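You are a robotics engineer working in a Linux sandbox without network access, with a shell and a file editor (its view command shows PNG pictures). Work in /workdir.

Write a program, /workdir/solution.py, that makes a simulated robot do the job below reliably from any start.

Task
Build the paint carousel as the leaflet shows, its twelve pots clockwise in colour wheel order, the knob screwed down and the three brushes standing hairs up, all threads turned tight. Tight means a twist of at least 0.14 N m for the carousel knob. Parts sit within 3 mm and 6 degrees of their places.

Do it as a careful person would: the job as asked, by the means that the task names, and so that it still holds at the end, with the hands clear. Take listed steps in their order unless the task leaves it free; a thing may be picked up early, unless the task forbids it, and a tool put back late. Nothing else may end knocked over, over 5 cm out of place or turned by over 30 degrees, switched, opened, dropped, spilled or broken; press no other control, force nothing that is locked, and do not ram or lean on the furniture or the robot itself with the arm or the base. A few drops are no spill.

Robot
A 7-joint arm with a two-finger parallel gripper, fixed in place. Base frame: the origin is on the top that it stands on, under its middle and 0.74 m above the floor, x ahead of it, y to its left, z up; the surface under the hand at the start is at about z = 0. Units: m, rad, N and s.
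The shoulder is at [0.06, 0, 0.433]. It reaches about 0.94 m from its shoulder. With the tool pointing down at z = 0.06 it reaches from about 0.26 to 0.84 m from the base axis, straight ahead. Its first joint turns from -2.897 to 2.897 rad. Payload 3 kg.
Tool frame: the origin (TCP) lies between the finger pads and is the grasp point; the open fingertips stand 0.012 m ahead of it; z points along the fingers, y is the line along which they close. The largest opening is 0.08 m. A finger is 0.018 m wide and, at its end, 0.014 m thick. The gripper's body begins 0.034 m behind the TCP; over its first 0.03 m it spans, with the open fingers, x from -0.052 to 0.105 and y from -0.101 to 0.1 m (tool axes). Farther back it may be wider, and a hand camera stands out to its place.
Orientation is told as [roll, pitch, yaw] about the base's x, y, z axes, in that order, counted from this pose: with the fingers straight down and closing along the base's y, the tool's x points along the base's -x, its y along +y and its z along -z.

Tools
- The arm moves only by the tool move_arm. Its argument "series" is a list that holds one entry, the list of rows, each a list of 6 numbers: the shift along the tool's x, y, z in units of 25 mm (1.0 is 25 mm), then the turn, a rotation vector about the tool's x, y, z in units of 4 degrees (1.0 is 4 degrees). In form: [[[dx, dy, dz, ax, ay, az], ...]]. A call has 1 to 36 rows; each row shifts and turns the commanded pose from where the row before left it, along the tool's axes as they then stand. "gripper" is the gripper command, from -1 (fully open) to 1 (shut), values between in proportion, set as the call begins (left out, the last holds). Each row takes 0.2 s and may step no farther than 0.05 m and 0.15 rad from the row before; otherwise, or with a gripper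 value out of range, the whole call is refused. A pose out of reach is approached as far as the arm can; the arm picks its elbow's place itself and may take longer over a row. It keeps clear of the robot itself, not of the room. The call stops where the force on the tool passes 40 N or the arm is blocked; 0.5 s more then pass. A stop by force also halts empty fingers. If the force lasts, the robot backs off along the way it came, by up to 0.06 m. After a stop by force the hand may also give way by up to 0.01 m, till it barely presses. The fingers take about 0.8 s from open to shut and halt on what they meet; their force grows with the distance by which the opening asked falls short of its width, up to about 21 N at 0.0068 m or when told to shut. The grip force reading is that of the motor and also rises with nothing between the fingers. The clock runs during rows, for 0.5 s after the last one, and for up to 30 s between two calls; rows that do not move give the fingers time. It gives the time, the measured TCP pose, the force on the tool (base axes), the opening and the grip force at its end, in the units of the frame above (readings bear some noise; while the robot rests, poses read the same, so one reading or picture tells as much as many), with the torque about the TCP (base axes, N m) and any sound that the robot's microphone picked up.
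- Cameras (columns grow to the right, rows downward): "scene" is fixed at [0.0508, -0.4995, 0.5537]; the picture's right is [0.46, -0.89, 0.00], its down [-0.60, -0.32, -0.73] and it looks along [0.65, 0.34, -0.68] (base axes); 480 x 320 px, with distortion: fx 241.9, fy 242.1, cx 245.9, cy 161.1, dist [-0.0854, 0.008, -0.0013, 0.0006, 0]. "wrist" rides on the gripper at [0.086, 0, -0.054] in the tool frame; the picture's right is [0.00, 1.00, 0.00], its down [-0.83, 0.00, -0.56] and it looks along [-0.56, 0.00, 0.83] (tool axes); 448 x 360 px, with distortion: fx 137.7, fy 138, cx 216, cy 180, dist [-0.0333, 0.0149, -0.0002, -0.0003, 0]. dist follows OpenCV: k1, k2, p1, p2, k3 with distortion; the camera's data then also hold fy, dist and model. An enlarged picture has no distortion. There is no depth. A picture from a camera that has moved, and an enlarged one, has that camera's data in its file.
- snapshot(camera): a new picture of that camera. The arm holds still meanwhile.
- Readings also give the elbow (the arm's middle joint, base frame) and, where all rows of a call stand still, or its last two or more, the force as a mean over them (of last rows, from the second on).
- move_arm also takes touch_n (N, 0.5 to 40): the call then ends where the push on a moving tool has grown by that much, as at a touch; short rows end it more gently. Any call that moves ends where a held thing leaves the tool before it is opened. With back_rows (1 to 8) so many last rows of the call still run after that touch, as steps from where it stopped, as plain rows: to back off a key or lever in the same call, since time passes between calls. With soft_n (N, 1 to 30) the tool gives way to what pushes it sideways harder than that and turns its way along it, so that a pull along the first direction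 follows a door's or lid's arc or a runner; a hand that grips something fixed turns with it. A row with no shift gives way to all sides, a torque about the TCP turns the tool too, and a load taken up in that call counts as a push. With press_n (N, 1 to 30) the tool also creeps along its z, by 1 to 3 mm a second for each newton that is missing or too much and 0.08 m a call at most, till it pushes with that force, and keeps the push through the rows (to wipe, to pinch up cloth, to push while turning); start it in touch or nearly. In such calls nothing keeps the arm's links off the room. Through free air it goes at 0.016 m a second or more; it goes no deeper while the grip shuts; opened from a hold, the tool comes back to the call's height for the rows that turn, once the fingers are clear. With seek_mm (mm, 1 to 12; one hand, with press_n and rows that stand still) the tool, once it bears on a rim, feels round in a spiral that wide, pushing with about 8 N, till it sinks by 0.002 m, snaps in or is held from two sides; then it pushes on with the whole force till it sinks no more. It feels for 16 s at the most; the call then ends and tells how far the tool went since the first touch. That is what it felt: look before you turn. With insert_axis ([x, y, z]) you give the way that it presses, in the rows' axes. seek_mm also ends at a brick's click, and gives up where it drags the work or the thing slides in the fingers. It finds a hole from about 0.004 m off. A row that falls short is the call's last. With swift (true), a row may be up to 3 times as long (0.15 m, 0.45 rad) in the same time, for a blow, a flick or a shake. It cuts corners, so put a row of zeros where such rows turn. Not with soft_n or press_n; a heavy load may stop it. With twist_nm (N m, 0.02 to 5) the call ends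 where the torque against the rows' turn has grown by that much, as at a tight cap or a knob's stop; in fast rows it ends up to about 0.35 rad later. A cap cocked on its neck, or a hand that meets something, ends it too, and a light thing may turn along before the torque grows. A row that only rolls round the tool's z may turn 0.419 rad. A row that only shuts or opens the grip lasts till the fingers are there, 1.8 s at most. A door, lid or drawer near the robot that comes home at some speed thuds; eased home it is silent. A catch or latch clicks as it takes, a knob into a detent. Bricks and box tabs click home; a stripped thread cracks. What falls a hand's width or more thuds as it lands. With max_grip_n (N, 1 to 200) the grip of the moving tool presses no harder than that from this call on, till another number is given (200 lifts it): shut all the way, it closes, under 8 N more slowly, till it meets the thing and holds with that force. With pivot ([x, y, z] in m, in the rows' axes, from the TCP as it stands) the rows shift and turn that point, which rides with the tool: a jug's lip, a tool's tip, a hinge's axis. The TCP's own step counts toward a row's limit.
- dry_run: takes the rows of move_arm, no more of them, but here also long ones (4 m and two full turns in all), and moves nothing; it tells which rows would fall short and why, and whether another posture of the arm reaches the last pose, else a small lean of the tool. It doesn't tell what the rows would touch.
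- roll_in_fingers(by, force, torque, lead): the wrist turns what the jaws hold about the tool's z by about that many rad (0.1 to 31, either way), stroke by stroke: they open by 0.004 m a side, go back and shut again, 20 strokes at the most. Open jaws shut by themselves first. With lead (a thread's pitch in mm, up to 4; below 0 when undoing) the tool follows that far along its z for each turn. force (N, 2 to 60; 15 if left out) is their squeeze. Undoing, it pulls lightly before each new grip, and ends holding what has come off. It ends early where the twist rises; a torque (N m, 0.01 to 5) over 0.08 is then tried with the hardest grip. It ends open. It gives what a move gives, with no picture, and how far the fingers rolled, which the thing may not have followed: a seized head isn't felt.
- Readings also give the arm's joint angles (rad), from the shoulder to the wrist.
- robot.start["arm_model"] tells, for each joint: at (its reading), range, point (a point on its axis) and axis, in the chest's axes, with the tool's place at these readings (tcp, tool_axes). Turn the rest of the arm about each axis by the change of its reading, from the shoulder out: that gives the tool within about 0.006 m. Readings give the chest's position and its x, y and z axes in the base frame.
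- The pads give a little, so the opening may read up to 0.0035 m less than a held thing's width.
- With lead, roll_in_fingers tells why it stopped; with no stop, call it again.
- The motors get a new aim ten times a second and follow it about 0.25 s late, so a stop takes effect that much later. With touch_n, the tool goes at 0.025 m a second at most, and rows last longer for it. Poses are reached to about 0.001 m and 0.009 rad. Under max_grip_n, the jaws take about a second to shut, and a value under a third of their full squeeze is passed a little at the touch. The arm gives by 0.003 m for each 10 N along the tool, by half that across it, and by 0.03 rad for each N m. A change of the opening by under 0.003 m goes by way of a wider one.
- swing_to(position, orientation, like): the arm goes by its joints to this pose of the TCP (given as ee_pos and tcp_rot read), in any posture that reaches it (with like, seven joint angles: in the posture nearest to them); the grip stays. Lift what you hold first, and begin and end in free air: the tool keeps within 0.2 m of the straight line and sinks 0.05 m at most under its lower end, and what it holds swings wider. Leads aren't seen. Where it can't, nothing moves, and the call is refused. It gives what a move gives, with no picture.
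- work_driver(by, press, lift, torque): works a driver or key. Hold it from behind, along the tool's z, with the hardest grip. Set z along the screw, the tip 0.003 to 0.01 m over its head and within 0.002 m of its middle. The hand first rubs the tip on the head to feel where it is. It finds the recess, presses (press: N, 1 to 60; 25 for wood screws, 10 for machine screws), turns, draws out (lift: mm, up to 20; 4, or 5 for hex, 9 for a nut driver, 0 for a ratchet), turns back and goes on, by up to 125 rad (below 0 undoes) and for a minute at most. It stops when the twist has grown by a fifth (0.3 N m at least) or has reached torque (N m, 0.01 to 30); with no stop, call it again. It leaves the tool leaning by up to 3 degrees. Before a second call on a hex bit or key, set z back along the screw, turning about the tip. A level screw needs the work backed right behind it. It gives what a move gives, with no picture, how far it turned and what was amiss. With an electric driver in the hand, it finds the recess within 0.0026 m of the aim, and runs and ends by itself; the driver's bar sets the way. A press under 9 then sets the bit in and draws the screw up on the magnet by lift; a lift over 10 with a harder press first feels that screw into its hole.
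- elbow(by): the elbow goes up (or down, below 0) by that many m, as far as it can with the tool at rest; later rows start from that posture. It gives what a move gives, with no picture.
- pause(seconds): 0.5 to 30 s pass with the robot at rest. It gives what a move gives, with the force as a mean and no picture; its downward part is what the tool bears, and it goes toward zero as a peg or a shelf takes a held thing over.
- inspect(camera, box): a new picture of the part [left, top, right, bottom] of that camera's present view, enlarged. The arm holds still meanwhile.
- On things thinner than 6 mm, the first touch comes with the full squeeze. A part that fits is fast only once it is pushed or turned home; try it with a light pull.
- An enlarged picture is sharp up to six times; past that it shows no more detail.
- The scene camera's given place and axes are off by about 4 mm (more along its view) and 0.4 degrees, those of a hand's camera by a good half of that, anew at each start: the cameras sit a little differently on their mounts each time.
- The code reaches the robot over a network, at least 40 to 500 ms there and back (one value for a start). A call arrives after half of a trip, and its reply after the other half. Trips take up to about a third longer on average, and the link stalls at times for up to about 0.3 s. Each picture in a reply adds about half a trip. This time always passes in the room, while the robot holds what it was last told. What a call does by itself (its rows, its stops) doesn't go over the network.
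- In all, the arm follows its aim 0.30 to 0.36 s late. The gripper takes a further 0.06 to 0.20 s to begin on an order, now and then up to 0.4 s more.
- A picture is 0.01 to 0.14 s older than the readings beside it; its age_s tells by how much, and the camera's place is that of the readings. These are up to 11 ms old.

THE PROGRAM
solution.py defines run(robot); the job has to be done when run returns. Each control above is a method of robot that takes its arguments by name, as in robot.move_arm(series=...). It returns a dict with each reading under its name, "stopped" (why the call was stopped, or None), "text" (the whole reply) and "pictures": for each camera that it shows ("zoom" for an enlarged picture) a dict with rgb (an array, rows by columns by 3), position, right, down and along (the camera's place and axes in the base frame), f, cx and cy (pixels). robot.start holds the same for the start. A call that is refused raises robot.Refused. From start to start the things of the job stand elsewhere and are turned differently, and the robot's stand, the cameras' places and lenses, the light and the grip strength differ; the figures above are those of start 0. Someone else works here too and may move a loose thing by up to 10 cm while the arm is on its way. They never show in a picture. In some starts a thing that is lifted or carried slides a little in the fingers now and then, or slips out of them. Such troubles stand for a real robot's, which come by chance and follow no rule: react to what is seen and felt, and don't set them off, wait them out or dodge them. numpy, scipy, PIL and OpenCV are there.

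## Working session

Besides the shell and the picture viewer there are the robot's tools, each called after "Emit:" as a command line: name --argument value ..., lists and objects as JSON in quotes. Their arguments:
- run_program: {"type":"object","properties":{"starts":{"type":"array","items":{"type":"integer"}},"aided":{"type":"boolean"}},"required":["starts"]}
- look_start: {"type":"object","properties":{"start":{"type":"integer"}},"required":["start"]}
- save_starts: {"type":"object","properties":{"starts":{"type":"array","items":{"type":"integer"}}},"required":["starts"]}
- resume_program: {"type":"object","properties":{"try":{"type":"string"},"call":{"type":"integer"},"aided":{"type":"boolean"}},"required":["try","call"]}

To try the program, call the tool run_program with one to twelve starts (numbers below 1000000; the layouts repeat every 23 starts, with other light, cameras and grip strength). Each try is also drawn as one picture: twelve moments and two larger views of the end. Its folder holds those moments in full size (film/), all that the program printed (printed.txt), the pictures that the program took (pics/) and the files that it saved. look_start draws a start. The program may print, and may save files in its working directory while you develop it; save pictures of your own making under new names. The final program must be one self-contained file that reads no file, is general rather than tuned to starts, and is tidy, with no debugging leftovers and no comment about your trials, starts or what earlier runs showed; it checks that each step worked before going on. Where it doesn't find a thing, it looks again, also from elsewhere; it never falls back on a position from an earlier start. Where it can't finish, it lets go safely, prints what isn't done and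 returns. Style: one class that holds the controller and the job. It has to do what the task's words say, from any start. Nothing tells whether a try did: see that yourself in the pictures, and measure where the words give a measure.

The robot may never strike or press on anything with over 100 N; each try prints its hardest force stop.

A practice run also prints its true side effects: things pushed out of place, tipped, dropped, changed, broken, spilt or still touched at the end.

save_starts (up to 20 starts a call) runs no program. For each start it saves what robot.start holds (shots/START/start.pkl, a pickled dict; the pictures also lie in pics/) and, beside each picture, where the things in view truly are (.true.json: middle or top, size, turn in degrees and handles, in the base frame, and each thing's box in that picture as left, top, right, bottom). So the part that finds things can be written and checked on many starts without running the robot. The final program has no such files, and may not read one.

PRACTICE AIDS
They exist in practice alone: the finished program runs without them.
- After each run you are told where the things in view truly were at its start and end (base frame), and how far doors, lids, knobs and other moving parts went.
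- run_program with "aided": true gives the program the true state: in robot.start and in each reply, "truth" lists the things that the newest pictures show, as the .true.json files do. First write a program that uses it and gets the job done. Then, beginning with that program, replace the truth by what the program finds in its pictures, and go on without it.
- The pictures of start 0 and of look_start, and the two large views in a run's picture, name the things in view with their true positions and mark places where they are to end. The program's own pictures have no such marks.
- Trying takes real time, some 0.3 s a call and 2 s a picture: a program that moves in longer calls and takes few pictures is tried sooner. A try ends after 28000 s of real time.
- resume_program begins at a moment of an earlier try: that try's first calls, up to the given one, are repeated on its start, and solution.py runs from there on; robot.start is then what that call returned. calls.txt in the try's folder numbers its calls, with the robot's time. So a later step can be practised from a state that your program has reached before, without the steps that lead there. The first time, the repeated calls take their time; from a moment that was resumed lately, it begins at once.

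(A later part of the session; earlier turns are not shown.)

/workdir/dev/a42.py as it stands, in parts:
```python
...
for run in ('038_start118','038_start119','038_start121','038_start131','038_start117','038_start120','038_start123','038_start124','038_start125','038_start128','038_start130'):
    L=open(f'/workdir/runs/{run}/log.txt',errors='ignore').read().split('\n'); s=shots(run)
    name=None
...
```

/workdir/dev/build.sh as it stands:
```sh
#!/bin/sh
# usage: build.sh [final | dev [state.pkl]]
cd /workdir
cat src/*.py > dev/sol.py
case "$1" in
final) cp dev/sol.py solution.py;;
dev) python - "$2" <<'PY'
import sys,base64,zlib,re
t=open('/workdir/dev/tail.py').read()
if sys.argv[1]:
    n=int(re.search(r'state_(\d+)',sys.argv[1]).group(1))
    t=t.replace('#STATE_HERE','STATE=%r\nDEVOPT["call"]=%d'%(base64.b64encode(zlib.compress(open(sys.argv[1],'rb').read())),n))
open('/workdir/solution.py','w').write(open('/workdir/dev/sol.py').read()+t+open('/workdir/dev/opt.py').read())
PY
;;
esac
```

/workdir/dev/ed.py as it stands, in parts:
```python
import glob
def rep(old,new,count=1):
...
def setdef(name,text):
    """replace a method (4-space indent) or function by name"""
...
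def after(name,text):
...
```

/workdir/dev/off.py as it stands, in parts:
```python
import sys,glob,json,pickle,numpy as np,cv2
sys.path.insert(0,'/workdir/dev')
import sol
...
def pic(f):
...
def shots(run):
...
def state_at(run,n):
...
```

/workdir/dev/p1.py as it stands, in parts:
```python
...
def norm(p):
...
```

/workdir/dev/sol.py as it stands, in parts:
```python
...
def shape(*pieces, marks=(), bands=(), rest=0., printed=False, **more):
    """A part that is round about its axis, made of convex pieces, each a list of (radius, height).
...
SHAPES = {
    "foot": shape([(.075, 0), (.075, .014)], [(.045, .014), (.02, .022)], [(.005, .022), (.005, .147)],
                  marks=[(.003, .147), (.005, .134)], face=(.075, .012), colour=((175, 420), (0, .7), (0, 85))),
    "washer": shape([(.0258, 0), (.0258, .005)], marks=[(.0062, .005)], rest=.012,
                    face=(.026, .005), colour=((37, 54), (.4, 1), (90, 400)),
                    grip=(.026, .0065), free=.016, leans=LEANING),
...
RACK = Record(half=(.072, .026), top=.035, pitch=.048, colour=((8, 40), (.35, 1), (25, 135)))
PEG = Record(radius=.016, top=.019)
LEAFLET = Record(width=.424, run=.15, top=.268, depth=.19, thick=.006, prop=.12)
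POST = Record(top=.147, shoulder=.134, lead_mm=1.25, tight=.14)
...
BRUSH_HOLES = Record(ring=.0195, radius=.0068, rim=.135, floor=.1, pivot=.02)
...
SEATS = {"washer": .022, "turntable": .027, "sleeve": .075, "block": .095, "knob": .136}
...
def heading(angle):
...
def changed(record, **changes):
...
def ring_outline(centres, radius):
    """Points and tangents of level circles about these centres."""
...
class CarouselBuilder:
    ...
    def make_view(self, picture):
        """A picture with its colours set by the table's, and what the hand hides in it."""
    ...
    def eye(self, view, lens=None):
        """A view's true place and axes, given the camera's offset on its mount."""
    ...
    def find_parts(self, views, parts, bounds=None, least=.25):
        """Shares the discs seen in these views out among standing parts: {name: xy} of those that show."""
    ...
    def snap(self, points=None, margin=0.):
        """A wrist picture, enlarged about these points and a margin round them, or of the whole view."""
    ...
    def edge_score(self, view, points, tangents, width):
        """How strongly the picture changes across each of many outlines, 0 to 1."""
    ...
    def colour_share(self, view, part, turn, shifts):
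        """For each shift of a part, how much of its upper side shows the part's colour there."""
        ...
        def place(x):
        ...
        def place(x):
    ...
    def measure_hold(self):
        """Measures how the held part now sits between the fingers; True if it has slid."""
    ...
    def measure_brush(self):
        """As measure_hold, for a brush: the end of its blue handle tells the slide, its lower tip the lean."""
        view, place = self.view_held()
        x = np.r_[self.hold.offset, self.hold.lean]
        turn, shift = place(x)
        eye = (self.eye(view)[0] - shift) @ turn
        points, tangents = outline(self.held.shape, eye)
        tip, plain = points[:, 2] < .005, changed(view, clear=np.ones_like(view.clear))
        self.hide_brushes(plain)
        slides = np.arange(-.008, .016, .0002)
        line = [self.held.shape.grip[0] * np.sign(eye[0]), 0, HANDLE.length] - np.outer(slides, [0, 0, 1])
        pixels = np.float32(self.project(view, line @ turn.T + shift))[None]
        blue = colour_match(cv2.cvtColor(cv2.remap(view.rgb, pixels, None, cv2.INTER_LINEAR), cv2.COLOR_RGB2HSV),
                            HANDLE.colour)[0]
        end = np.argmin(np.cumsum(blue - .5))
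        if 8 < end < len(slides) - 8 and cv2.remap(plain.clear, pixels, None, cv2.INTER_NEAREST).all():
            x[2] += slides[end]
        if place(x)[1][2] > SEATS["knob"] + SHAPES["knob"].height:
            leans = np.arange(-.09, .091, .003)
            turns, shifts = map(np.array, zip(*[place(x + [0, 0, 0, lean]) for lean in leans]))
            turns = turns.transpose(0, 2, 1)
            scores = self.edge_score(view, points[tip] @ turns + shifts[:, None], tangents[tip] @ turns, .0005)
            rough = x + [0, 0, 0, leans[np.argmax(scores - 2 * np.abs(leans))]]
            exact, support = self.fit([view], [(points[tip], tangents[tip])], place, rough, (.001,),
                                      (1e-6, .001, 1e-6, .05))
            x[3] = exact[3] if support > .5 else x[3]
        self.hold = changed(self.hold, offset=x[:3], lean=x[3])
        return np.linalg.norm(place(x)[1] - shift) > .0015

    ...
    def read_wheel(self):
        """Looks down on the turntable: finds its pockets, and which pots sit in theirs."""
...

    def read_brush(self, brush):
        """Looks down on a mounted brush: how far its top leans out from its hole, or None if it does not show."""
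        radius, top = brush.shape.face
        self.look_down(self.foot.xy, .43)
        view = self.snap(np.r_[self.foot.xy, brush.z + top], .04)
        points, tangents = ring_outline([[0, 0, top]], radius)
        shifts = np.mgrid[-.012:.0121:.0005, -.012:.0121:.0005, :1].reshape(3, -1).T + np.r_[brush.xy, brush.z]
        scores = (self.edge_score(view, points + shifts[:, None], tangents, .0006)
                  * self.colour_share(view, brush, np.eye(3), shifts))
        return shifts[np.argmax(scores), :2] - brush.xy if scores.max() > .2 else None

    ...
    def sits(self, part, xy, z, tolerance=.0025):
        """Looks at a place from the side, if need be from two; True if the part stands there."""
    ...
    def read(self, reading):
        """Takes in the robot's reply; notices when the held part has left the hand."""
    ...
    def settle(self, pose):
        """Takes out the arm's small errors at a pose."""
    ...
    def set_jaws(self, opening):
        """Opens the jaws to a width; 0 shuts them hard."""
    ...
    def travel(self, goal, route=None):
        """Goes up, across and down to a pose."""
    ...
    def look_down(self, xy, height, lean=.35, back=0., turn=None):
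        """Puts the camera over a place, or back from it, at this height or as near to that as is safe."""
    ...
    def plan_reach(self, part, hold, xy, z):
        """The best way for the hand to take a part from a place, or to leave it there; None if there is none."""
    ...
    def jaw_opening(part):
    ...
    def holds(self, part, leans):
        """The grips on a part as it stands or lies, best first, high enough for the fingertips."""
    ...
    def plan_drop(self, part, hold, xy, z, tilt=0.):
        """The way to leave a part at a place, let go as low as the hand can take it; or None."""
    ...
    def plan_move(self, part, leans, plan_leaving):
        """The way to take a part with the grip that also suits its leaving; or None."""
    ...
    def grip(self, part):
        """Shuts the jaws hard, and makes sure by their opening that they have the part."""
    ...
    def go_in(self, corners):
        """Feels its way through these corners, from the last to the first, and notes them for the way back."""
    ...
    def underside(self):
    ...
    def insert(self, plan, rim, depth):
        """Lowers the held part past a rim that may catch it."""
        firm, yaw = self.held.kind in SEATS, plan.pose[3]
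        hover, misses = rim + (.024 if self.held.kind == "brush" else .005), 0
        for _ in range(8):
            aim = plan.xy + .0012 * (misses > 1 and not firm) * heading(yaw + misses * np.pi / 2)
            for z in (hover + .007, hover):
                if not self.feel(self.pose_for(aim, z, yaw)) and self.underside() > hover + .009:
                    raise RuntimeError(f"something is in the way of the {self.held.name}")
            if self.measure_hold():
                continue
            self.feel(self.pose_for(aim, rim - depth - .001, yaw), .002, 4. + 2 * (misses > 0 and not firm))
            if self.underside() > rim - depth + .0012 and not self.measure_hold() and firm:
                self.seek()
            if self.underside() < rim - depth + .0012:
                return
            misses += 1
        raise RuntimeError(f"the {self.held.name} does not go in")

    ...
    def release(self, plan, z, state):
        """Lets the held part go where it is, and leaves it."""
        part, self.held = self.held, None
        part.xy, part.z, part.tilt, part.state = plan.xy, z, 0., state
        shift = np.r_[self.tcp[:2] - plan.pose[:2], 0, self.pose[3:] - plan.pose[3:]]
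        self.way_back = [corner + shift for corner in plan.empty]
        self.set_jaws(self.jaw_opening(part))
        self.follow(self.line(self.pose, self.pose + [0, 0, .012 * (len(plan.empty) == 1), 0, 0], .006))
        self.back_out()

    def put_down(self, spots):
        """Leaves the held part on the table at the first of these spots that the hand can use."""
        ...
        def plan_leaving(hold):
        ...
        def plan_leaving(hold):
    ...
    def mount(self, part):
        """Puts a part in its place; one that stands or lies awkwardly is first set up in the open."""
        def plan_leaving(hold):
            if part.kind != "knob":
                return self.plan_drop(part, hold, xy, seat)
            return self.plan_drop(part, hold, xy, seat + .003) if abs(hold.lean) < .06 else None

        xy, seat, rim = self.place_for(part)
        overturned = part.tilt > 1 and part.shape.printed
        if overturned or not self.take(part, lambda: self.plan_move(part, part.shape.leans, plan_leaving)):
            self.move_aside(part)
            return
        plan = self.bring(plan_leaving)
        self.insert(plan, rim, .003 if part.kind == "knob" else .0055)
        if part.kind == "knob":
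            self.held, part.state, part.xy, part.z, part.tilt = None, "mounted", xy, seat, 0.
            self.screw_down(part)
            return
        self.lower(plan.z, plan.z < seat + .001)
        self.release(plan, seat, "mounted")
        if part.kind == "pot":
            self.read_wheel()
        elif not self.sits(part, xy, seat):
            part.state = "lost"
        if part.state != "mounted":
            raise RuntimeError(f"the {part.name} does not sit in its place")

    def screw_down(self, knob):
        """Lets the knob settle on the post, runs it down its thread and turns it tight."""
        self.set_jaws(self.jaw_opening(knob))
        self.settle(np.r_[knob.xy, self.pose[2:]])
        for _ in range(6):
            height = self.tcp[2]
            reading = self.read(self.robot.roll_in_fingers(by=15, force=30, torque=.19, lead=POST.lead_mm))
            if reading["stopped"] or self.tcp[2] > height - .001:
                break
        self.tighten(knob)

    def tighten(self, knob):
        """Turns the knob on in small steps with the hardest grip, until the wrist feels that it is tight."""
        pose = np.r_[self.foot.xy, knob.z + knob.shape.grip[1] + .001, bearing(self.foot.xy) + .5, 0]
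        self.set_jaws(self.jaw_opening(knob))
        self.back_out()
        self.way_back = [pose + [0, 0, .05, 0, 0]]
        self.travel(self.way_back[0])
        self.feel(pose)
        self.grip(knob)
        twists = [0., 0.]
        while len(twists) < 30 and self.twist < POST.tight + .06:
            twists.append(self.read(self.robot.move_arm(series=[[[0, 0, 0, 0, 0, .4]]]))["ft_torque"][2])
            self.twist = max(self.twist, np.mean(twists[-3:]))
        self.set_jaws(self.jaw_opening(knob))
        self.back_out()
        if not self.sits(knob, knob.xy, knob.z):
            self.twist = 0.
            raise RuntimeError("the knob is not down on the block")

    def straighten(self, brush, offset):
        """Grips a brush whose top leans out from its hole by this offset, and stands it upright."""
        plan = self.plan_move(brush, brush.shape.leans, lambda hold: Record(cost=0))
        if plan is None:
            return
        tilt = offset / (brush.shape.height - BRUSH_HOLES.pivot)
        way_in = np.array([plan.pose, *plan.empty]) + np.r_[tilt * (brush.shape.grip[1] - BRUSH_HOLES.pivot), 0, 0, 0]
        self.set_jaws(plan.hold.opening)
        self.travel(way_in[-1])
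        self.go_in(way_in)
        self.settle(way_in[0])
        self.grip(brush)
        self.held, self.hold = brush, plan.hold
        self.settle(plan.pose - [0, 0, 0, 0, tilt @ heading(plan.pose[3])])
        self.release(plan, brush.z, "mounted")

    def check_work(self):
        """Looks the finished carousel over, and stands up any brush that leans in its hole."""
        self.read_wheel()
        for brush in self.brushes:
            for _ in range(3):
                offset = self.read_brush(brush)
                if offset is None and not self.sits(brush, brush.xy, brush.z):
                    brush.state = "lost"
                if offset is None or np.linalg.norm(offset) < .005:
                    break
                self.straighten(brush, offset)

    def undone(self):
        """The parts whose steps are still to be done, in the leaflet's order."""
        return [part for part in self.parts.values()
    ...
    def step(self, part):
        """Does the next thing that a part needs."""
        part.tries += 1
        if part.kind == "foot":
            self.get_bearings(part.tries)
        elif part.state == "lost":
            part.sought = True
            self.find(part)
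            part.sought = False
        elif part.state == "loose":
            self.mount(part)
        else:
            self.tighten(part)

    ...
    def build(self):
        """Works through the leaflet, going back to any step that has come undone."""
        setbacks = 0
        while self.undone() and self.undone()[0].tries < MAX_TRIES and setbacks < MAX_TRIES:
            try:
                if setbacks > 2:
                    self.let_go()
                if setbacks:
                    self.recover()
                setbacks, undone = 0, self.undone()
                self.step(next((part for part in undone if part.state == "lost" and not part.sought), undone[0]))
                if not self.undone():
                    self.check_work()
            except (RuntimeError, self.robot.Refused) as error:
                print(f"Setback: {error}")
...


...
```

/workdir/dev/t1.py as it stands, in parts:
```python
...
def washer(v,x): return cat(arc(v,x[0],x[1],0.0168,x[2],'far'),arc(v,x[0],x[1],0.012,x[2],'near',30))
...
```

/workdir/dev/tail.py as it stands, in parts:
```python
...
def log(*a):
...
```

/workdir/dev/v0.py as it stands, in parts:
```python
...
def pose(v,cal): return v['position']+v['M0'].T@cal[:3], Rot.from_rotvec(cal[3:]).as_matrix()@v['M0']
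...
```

View /workdir/view/m.png

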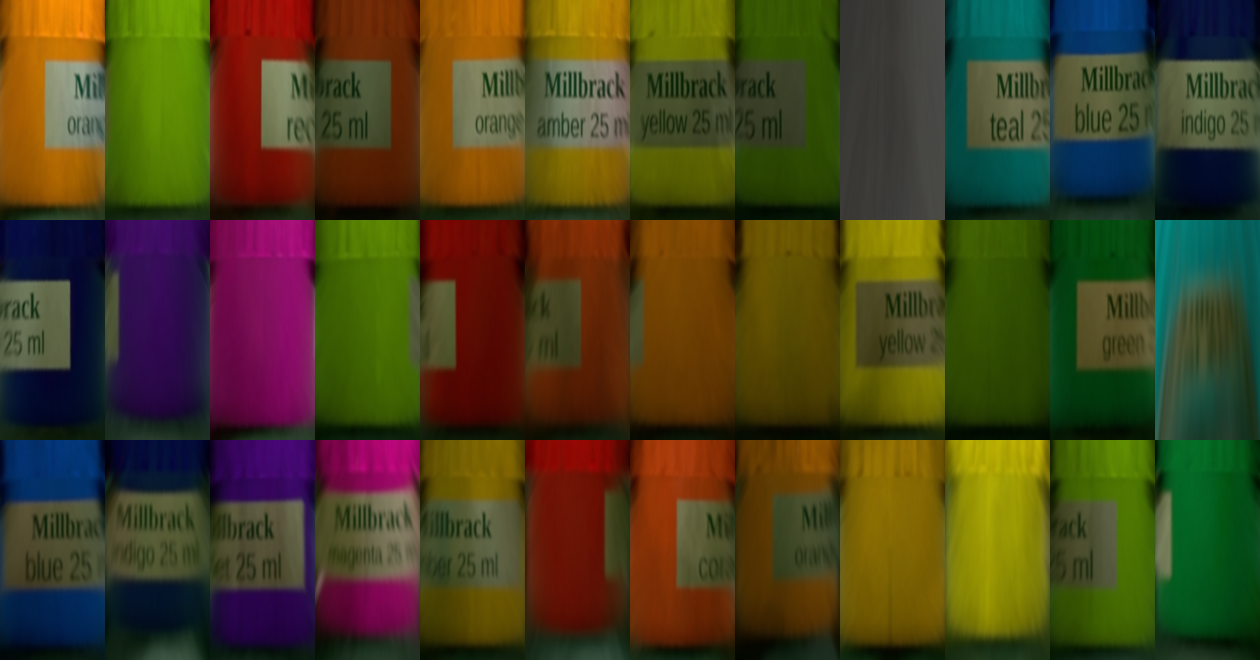

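```bash
cd /workdir; cat > /tmp/e3.py <<'EOF'
import sys; sys.path.insert(0,'/workdir/dev')
from ed import *
setdef('read_brush','''
    def read_brushes(self):
        """Looks down on the mounted brushes: {name: how far its top is off its hole} of those that show."""
        radius, top = SHAPES["brush"].face
        self.look_down(self.foot.xy, .43)
        view = self.snap(np.r_[self.foot.xy, BRUSH_HOLES.floor + top], .04)
        points, tangents = ring_outline([[0, 0, top]], radius)
        steps, sways = np.mgrid[-.012:.0121:.0005, -.012:.0121:.0005, :1].reshape(3, -1).T, {}
        for brush in self.brushes:
            shifts = steps + np.r_[brush.xy, brush.z]
            scores = (self.edge_score(view, points + shifts[:, None], tangents, .0006)
                      * self.colour_share(view, brush, np.eye(3), shifts))
            if scores.max() > .2:
                sways[brush.name] = steps[np.argmax(scores), :2]
        return sways
''')
setdef('straighten','''
    def straighten(self, brush, sways):
        """Grips a brush that leans in its hole: the jaws right it along their line, a turn of the hand across it."""
        form, top = brush.shape, brush.z + brush.shape.height
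        self.reserved = [(*other.xy + sways.get(other.name, 0), form.radius, top - .05, top)
                         for other in self.brushes if other is not brush]
        plans = [self.plan_reach(brush, changed(hold, opening=hold.opening + .008), brush.xy, brush.z)
                 for hold in self.holds(brush, form.leans)]
        self.reserved = []
        plan = min(filter(None, plans), key=lambda plan: plan.cost, default=None)
        if plan is None:
            return
        ahead = heading(plan.pose[3])
        tilt = sways[brush.name] @ ahead / (form.height - BRUSH_HOLES.pivot)
        shift = np.r_[tilt * (form.grip[1] - BRUSH_HOLES.pivot) * ahead, 0, 0, 0]
        outward = shift[:2] @ (brush.xy - self.foot.xy) > 0
        way_in = np.array([plan.pose, *plan.empty]) + outward * shift
        self.set_jaws(plan.hold.opening)
        self.travel(way_in[-1])
        self.go_in(way_in)
        self.settle(way_in[0])
        self.grip(brush)
        self.held, self.hold = brush, plan.hold
        self.settle(way_in[0] - shift - [0, 0, 0, 0, tilt])
        self.release(plan, brush.z, "mounted")
''')
setdef('check_work','''
    def check_work(self):
        """Looks the finished carousel over, and stands up any brush that leans in its hole."""
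        self.read_wheel()
        for attempt in range(6):
            sways = self.read_brushes()
            for brush in self.brushes:
                if brush.name not in sways and not self.sits(brush, brush.xy, brush.z):
                    brush.state = "lost"
            leaning = [name for name, sway in sways.items() if np.linalg.norm(sway) > .005]
            if self.undone() or not leaning:
                return
            self.straighten(self.parts[leaning[attempt % len(leaning)]], sways)
''')
# pots: judge the hold well above the pocket
rep('''hover, misses = rim + (.024 if self.held.kind == "brush" else .005), 0''',
    '''hover, misses = rim + {"brush": .024, "pot": .018}.get(self.held.kind, .005), 0''')
rep('''            if self.underside() > rim - depth + .0012 and not self.measure_hold() and firm:''',
    '''            if firm and self.underside() > rim - depth + .0012 and not self.measure_hold():''')
# brush tip out of sight
rep('''        if place(x)[1][2] > SEATS["knob"] + SHAPES["knob"].height:''',
    '''        if tip.sum() > 2 and place(x)[1][2] > SEATS["knob"] + SHAPES["knob"].height:''')
# spare lean for brushes
rep('''            return self.plan_drop(part, hold, xy, seat + .003) if abs(hold.lean) < .06 else None

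''','''            return self.plan_drop(part, hold, xy, seat + .003) if abs(hold.lean) < .06 else None

        def plan_ahead(hold):
            plan = plan_leaving(hold)
            if plan and part.kind == "brush" and not plan_leaving(changed(hold, lean=1.12 * hold.lean)):
                plan.cost += 4
            return plan

''')
rep("self.plan_move(part, part.shape.leans, plan_leaving)):","self.plan_move(part, part.shape.leans, plan_ahead)):")
# knob
setdef('screw_down','''
    def screw_down(self, knob):
        """Runs the knob down its thread from where the open jaws stand round it."""
        for _ in range(5):
            reading = self.read(self.robot.roll_in_fingers(by=15, force=30, torque=.19, lead=POST.lead_mm))
            if reading["stopped"] or self.tcp[2] < knob.z + knob.shape.grip[1] - .003:
                return
''')
rep('''            self.screw_down(part)
''','''            self.set_jaws(self.jaw_opening(part))
            self.settle(np.r_[xy, self.pose[2:]])
            self.screw_down(part)
            self.tighten(part)
''')
rep('''            self.twist = max(self.twist, np.mean(twists[-3:]))
''','''            self.twist = max(self.twist, np.mean(twists[-3:]))
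        if self.twist < POST.tight / 2:
            self.screw_down(knob)
''')
# peg
rep("PEG = Record(radius=.016, top=.019)","PEG = Record(radius=.016, top=.019, face=(.016, .012))")
after('find','''
    def find_peg(self, washer):
        """Looks for the bare peg of a fallen washer, which may have knocked it aside."""
        home, peg = washer.home, Record(name="peg", state="loose", z=0., shape=PEG, colour=RACK.colour)
        self.look_down(home, .3)
        found = self.find_parts([self.snap(np.r_[home, 0], .13)], [peg], (home - .15, home + .15), .5)
        if found or np.linalg.norm(washer.xy - home) < washer.shape.radius + PEG.radius - .002:
            washer.home = found.get("peg")
''')
rep('''            part.sought = False
''','''            part.sought = False
            if part.kind == "washer" and part.z == 0 and part.home is not None:
                self.find_peg(part)
''')
rep("except (RuntimeError, self.robot.Refused) as error:","except Exception as error:")
EOF
python /tmp/e3.py; sh dev/build.sh; python - <<'EOF'
import sys; sys.path.insert(0,'/workdir/dev')
from off import *
peg=Record(name="peg", state="loose", z=0., shape=PEG, colour=RACK.colour)
for run,ks in (('044_start203',(69,70,78,81)),('044_start204',None),('044_start200',None),('044_start205',None),('044_start207',None)):
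    s=shots(run); L=open(f'/workdir/runs/{run}/log.txt',errors='ignore').read()
    if ks is None:
        import re
        part=L[L.index('step turntable'):]
        ks=[int(k) for k in re.findall(r'#(\d+) inspect \[0, 0, 448, 360\]',part)[:2]]
    for k in ks:
        c=state_at(run,k+8 if run.endswith('203') else k); c.opening=0.02; h=c.parts['washer'].home
        v=c.make_view(pic(s[k]))
        print(run,k,h,[c.find_parts([v],[peg],(h-.15,h+.15),t).get('peg') for t in (.3,.5,.7)])
EOF
```

```text
044_start203 69 [0.1207 0.2455] [array([0.0427, 0.2155]), array([0.0427, 0.2155]), array([0.0427, 0.2155])]
044_start203 70 [0.1207 0.2455] [array([0.0427, 0.2155]), array([0.0427, 0.2155]), array([0.0427, 0.2155])]
044_start203 78 [0.1207 0.2455] [array([0.0447, 0.2155]), array([0.0447, 0.2155]), array([0.0447, 0.2155])]
044_start203 81 [0.1207 0.2455] [array([0.0467, 0.2155]), array([0.0467, 0.2155]), array([0.0467, 0.2155])]
044_start204 69 [0.1732 0.1662] [array([0.1772, 0.1722]), array([0.1772, 0.1722]), None]
044_start204 73 [0.1732 0.1662] [None, None, None]
044_start200 79 [0.1954 0.4985] [array([0.1974, 0.4965]), array([0.1974, 0.4965]), array([0.1974, 0.4965])]
044_start200 84 [0.1954 0.4985] [None, None, None]
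044_start205 70 [0.4734 0.288 ] [array([0.4754, 0.286 ]), array([0.4754, 0.286 ]), array([0.4754, 0.286 ])]
044_start205 75 [0.4734 0.288 ] [None, None, None]
044_start207 68 [0.4978 0.2926] [array([0.4978, 0.2886]), array([0.4978, 0.2886]), array([0.4978, 0.2886])]
044_start207 73 [0.4978 0.2926] [array([0.4938, 0.2726]), array([0.4938, 0.2726]), None]
```

```bash
cd /workdir; ls runs/044_start203/state_* runs/044_start204/state_* | grep -a "203/state_00\|204/state_06"; ls runs/044_start209/state_06* runs/044_start206/state_07*; : > dev/opt.py; sh dev/build.sh dev runs/044_start203/state_0060.pkl
```

```text
runs/044_start203/state_0000.pkl
runs/044_start203/state_0034.pkl
runs/044_start203/state_0060.pkl
runs/044_start203/state_0076.pkl
runs/044_start203/state_0082.pkl
runs/044_start203/state_0096.pkl
runs/044_start204/state_0630.pkl
runs/044_start204/state_0660.pkl
runs/044_start204/state_0694.pkl
runs/044_start206/state_0707.pkl
runs/044_start206/state_0771.pkl
runs/044_start209/state_0618.pkl
runs/044_start209/state_0652.pkl
runs/044_start209/state_0687.pkl
runs/044_start209/state_0697.pkl
```

Emit:
resume_program --try "044_start203" --call 60

```text
start 203: the program ran to its end; ended at 211 s after 50 calls; force stops 0; side effects: none; picture: runs/045_start203/film.png
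truly, at the start (base frame, m): carousel foot middle [0.299, 0.347, 0.074], turned 96.0 degrees; bronze washer middle [0.12, 0.246, 0.014], turned -9.0 degrees; pot turntable middle [-0.111, 0.349, 0.024], turned -95.0 degrees; red paint pot middle [0.661, 0.541, 0.023], turned -24.0 degrees; coral paint pot middle [0.714, 0.201, 0.023], turned 89.0 degrees; orange paint pot middle [0.287, 0.215, 0.023], turned 133.0 degrees; amber paint pot middle [0.427, 0.333, 0.023], turned -41.0 degrees; yellow paint pot middle [0.772, 0.158, 0.023], turned 9.0 degrees; lime paint pot middle [0.451, 0.204, 0.023], turned -106.0 degrees; green paint pot middle [0.174, 0.381, 0.023], turned 87.0 degrees; teal paint pot middle [0.595, 0.185, 0.023], turned 10.0 degrees; blue paint pot middle [0.539, 0.263, 0.023], turned -158.0 degrees; indigo paint pot middle [0.418, 0.442, 0.023], turned -111.0 degrees; violet paint pot middle [0.755, 0.496, 0.023], turned -9.0 degrees; magenta paint pot middle [0.746, 0.298, 0.023], turned -75.0 degrees; spacer sleeve middle [0.394, 0.103, 0.01], turned -79.0 degrees
truly, at the end (base frame, m): carousel foot middle [0.299, 0.347, 0.074], turned 96.0 degrees; bronze washer middle [0.122, 0.273, 0.003], turned -56.0 degrees; pot turntable middle [-0.111, 0.349, 0.024], turned -95.0 degrees; red paint pot middle [0.661, 0.541, 0.023], turned -24.0 degrees; coral paint pot middle [0.714, 0.201, 0.023], turned 89.0 degrees; orange paint pot middle [0.287, 0.215, 0.023], turned 133.0 degrees; amber paint pot middle [0.427, 0.333, 0.023], turned -41.0 degrees; yellow paint pot middle [0.772, 0.158, 0.023], turned 9.0 degrees; lime paint pot middle [0.451, 0.204, 0.023], turned -106.0 degrees; green paint pot middle [0.174, 0.381, 0.023], turned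 87.0 degrees; teal paint pot middle [0.595, 0.185, 0.023], turned 10.0 degrees; blue paint pot middle [0.539, 0.263, 0.023], turned -158.0 degrees; indigo paint pot middle [0.418, 0.442, 0.023], turned -111.0 degrees; violet paint pot middle [0.755, 0.496, 0.023], turned -9.0 degrees; magenta paint pot middle [0.746, 0.298, 0.023], turned -75.0 degrees; spacer sleeve middle [0.394, 0.103, 0.01], turned -79.0 degrees
Setback: cannot unpack non-iterable NoneType object
Setback: cannot unpack non-iterable NoneType object
Setback: cannot unpack non-iterable NoneType object
Setback: cannot unpack non-iterable NoneType object
Setback: cannot unpack non-iterable NoneType object
Setback: cannot unpack non-iterable NoneType object
Setback: cannot unpack non-iterable NoneType object
Setback: cannot unpack non-iterable NoneType object
Setback: cannot unpack non-iterable NoneType object
Setback: cannot unpack non-iterable NoneType object
Setback: cannot unpack non-iterable NoneType object
Setback: cannot unpack non-iterable NoneType object
Not done: washer, turntable, red, coral, orange, amber, yellow, lime, green, teal, blue, indigo, violet, magenta, sleeve, block, knob, brush 1, brush 2, brush 3.
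```

```bash
cd /workdir; grep -a "^ *! " runs/045_start203/log.txt | head -20; grep -n "def " src/40_measure.py src/45_search.py src/50_move.py src/60_job.py
```

```text
        ! locate TypeError('cannot unpack non-iterable NoneType object')
      ! sits TypeError('cannot unpack non-iterable NoneType object')
    ! find TypeError('cannot unpack non-iterable NoneType object')
  ! step TypeError('cannot unpack non-iterable NoneType object')
    ! measure_post TypeError('cannot unpack non-iterable NoneType object')
  ! recover TypeError('cannot unpack non-iterable NoneType object')
    ! measure_post TypeError('cannot unpack non-iterable NoneType object')
  ! recover TypeError('cannot unpack non-iterable NoneType object')
    ! measure_post TypeError('cannot unpack non-iterable NoneType object')
  ! recover TypeError('cannot unpack non-iterable NoneType object')
    ! measure_post TypeError('cannot unpack non-iterable NoneType object')
  ! recover TypeError('cannot unpack non-iterable NoneType object')
    ! measure_post TypeError('cannot unpack non-iterable NoneType object')
  ! recover TypeError('cannot unpack non-iterable NoneType object')
    ! measure_post TypeError('cannot unpack non-iterable NoneType object')
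  ! recover TypeError('cannot unpack non-iterable NoneType object')
    ! measure_post TypeError('cannot unpack non-iterable NoneType object')
  ! recover TypeError('cannot unpack non-iterable NoneType object')
    ! measure_post TypeError('cannot unpack non-iterable NoneType object')
  ! recover TypeError('cannot unpack non-iterable NoneType object')
src/40_measure.py:4:    def snap(self, points=None, margin=0.):
src/40_measure.py:19:    def edges(self, view, points, tangents, reach, lens=None):
src/40_measure.py:43:    def edge_score(self, view, points, tangents, width):
src/40_measure.py:56:    def fit(self, views, outlines, place, guess, reaches=(.002, .001, .0005), spread=None, free_lens=False):
src/40_measure.py:65:        def lens(x):
src/40_measure.py:68:        def posed(x):
src/40_measure.py:72:        def find(x, reach):
src/40_measure.py:76:    def find_peg(self, washer):
src/40_measure.py:84:        def misses(x):
src/40_measure.py:99:    def colour_share(self, view, part, turn, shifts):
src/40_measure.py:114:    def outline_in(self, view, part):
src/40_measure.py:121:    def slide_onto(self, views, part, window):
src/40_measure.py:133:    def fit_part(self, views, part, reach, free):
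src/40_measure.py:138:        def place(x):
src/40_measure.py:155:    def locate(self, views, guesses, window=.012, free=False):
src/40_measure.py:162:    def adopt(part, found):
src/40_measure.py:168:    def sharpen(self, views, part, window=.012):
src/40_measure.py:170:        def quality(view):
src/40_measure.py:178:    def calibrate(self):
src/40_measure.py:203:    def fit_leaflet(self, views):
src/40_measure.py:211:        def place(x):
src/40_measure.py:223:    def follow_moves(self):
src/40_measure.py:240:    def hide_fixtures(self, view):
src/40_measure.py:247:    def hide_brushes(self, view):
src/40_measure.py:253:    def hide_tall(self, view):
src/40_measure.py:262:    def hide_part(self, view, part, above=-1.):
src/40_measure.py:270:    def hide_others(self, view, part):
src/40_measure.py:280:    def measure_post(self):
src/40_measure.py:300:    def sight_post(self, near):
src/40_measure.py:312:    def measure_part(self, part):
src/40_measure.py:332:    def view_held(self):
src/40_measure.py:340:        def place(x):
src/40_measure.py:346:    def learn_hold(self, resting):
src/40_measure.py:370:    def search_hold(self, view, place, shown, start, resting=False):
src/40_measure.py:375:        def doubt(change):
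src/40_measure.py:392:    def measure_hold(self):
src/40_measure.py:410:    def measure_brush(self):
src/40_measure.py:439:    def fit_turned(self, view, shown, period):
src/40_measure.py:446:    def read_wheel(self):
src/40_measure.py:479:    def read_block(self):
src/40_measure.py:496:    def read_brushes(self):
src/45_search.py:4:    def survey(self, radius=.35):
src/45_search.py:6:        def station(side):
src/45_search.py:29:    def find_all(self, views):
src/45_search.py:42:    def get_bearings(self, attempt):
src/45_search.py:56:    def sits(self, part, xy, z, tolerance=.0025):
src/45_search.py:68:    def floors(self, part, xy):
src/45_search.py:77:    def examine(self, part, xy):
src/45_search.py:110:    def is_overturned(self, view, part):
src/45_search.py:121:    def find(self, part):
src/45_search.py:147:    def berths(self, part):
src/50_move.py:4:    def read(self, reading):
src/50_move.py:19:    def follow(self, poses, **options):
src/50_move.py:36:    def line(start, end, step=.025):
src/50_move.py:42:    def arc(start, end, step=.025, bulge=0.):
src/50_move.py:53:    def go(self, pose):
src/50_move.py:57:    def feel(self, pose, step=.005, force=4.):
src/50_move.py:61:    def settle(self, pose):
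src/50_move.py:67:    def seek(self):
src/50_move.py:72:    def set_jaws(self, opening):
src/50_move.py:77:    def swing(self, pose, joints):
src/50_move.py:92:    def within_reach(self, poses):
src/50_move.py:94:        def solve(poses):
src/50_move.py:110:    def plan_travel(self, goal):
src/50_move.py:118:        def roomy(gaps, margin):
src/50_move.py:138:    def travel(self, goal, route=None):
src/50_move.py:156:    def look_down(self, xy, height, lean=.35, back=0., turn=None):
src/50_move.py:183:    def way_out(self, pose, opening, load, lift, skip):
src/50_move.py:204:    def wriggle_out(self, start, opening, load, skip):
src/50_move.py:229:    def grips(self, part, hold, xy, z, step=.087):
src/50_move.py:245:    def plan_reach(self, part, hold, xy, z):
src/50_move.py:260:    def leads_up(self, corners, opening, load, skip):
src/50_move.py:268:    def jaw_opening(part):
src/50_move.py:271:    def holds(self, part, leans):
src/50_move.py:299:    def plan_drop(self, part, hold, xy, z, tilt=0.):
src/50_move.py:312:    def plan_rest(self, part, hold, spots):
src/50_move.py:324:    def plan_move(self, part, leans, plan_leaving):
src/50_move.py:337:    def plan_tight(self, part, plan_leaving):
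src/50_move.py:350:    def free_spots(self, part, near):
src/60_job.py:4:    def take(self, part, plan_taking):
src/60_job.py:42:    def grip(self, part):
src/60_job.py:51:    def go_in(self, corners):
src/60_job.py:59:    def back_out(self):
src/60_job.py:66:    def pose_for(self, xy, z, yaw):
src/60_job.py:70:    def underside(self):
src/60_job.py:73:    def bring(self, plan_leaving):
src/60_job.py:86:    def insert(self, plan, rim, depth):
src/60_job.py:105:    def lower(self, z, seated):
src/60_job.py:107:        def step_to(height):
src/60_job.py:133:    def release(self, plan, z, state):
src/60_job.py:143:    def put_down(self, spots):
src/60_job.py:152:    def move_aside(self, part):
src/60_job.py:154:        def plan_leaving(hold):
src/60_job.py:165:    def fetch(self, part, spots):
src/60_job.py:167:        def plan_leaving(hold):
src/60_job.py:191:    def make_room(self):
src/60_job.py:193:        def in_the_way(part):
src/60_job.py:211:    def plan_turn(self, turn, lift):
src/60_job.py:227:    def free_pocket(self, pot):
src/60_job.py:248:    def hardest_hole(self, brush):
src/60_job.py:250:        def cost(xy):
src/60_job.py:260:    def place_for(self, part):
src/60_job.py:276:    def mount(self, part):
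src/60_job.py:278:        def plan_leaving(hold):
src/60_job.py:283:        def plan_ahead(hold):
src/60_job.py:312:    def screw_down(self, knob):
src/60_job.py:319:    def tighten(self, knob):
src/60_job.py:340:    def straighten(self, brush, sways):
src/60_job.py:365:    def check_work(self):
src/60_job.py:378:    def undone(self):
src/60_job.py:383:    def step(self, part):
src/60_job.py:399:    def recover(self):
src/60_job.py:409:    def let_go(self):
src/60_job.py:418:    def build(self):
src/60_job.py:439:def run(robot):
```

```bash
cd /workdir; sed -n 50,100p src/40_measure.py; cat dev/ed.py; cat dev/build.sh; cat dev/opt.py
```

```text
        left, right = (cv2.remap(rgb, np.float32(pixels + side * across), None, cv2.INTER_LINEAR,
                                 borderMode=cv2.BORDER_REPLICATE) for side in (-width, width))
        slope = np.linalg.norm(left - right, axis=-1) / ((left + right).mean(-1) / 2 + 60)
        visible = cv2.remap(view.clear, np.float32(pixels), None, cv2.INTER_NEAREST)
        return (np.tanh(slope / .25) * visible).sum(-1) / np.maximum(visible.sum(-1), .6 * points.shape[1])

    def fit(self, views, outlines, place, guess, reaches=(.002, .001, .0005), spread=None, free_lens=False):
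        """Moves an outline onto the edges in the views.

        place(x) gives the outline's turn and shift for the unknowns x; with free_lens the last
        six of them are the camera's offset.  spread holds them near the guess.  Returns x and
        the share of the visible outline that lies on an edge.
        """
        x = guess = np.array(guess, float)

        def lens(x):
            return x[-6:] if free_lens else self.lens

        def posed(x):
            turn, shift = place(x)
            return [(points @ turn.T + shift, tangents @ turn.T) for points, tangents in outlines]

        def find(x, reach):
            return [self.edges(view, points, tangents, max(2., round(reach * scale)), lens(x))
                    for view, (points, tangents), scale in zip(views, posed(x), scales)]

    def find_peg(self, washer):
        """Looks for the bare peg of a fallen washer, which may have knocked it aside."""
        home, peg = washer.home, Record(name="peg", state="loose", z=0., shape=PEG, colour=RACK.colour)
        self.look_down(home, .3)
        found = self.find_parts([self.snap(np.r_[home, 0], .13)], [peg], (home - .15, home + .15), .5)
        if found or np.linalg.norm(washer.xy - home) < washer.shape.radius + PEG.radius - .002:
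            washer.home = found.get("peg")

        def misses(x):
            rows = [((self.project(view, points, lens(x)) - edge.pixels) * edge.normals).sum(1) * edge.weights
                    for view, (points, _), edge in zip(views, posed(x), found)]
            return np.concatenate(rows + ([] if spread is None else [(x - guess) / spread]))

        scales = [view.f / np.linalg.norm(points.mean(0) - view.position)
                  for view, (points, _) in zip(views, posed(x))]
        for reach in reaches:
            found = find(x, reach)
            x = least_squares(misses, x, loss="cauchy", x_scale=1e-3, max_nfev=12,
                              f_scale=max(.6, reach * np.mean(scales) / 4)).x
        support = [np.sum(edge.weights * (np.abs(edge.offsets) < max(1.2, .0005 * scale)))
                   / max(edge.visible.sum(), 20) for edge, scale in zip(find(x, .001), scales)]
        return x, min(support)

    def colour_share(self, view, part, turn, shifts):
        """For each shift of a part, how much of its upper side shows the part's colour there."""
import glob
def rep(old,new,count=1):
    hits=[(p,open(p).read()) for p in sorted(glob.glob('/workdir/src/*.py'))]
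    hits=[(p,s) for p,s in hits if old in s]
    assert len(hits)==1 and hits[0][1].count(old)==count,(len(hits),[h[1].count(old) for h in hits],old)
    open(hits[0][0],'w').write(hits[0][1].replace(old,new))
def setdef(name,text):
    """replace a method (4-space indent) or function by name"""
    import re
    for p in sorted(glob.glob('/workdir/src/*.py')):
        s=open(p).read()
        m=re.search(r'^( *)(@staticmethod\n *)?def %s\(.*\n((\1 +.*)?\n)*'%name,s,re.M)
        if m:
            body=m.group(0); tail=body[len(body.rstrip('\n')):]
            open(p,'w').write(s[:m.start()]+(text.strip('\n')+tail if text else '')+s[m.end():]); return
    raise KeyError(name)
def after(name,text):
    import re
    for p in sorted(glob.glob('/workdir/src/*.py')):
        s=open(p).read()
        m=re.search(r'^( *)(@staticmethod\n *)?def %s\(.*\n((\1 +.*)?\n)*'%name,s,re.M)
        if m:
            e=m.start()+len(m.group(0).rstrip('\n'))
            open(p,'w').write(s[:e]+('\n\n' if m.group(1) else '\n\n\n')+text.strip('\n')+s[e:]); return
    raise KeyError(name)
#!/bin/sh
# usage: build.sh [final | dev [state.pkl]]
cd /workdir
cat src/*.py > dev/sol.py
case "$1" in
final) cp dev/sol.py solution.py;;
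dev) python - "$2" <<'PY'
import sys,base64,zlib,re
t=open('/workdir/dev/tail.py').read()
if sys.argv[1]:
    n=int(re.search(r'state_(\d+)',sys.argv[1]).group(1))
    t=t.replace('#STATE_HERE','STATE=%r\nDEVOPT["call"]=%d'%(base64.b64encode(zlib.compress(open(sys.argv[1],'rb').read())),n))
open('/workdir/solution.py','w').write(open('/workdir/dev/sol.py').read()+t+open('/workdir/dev/opt.py').read())
PY
;;
esac
```

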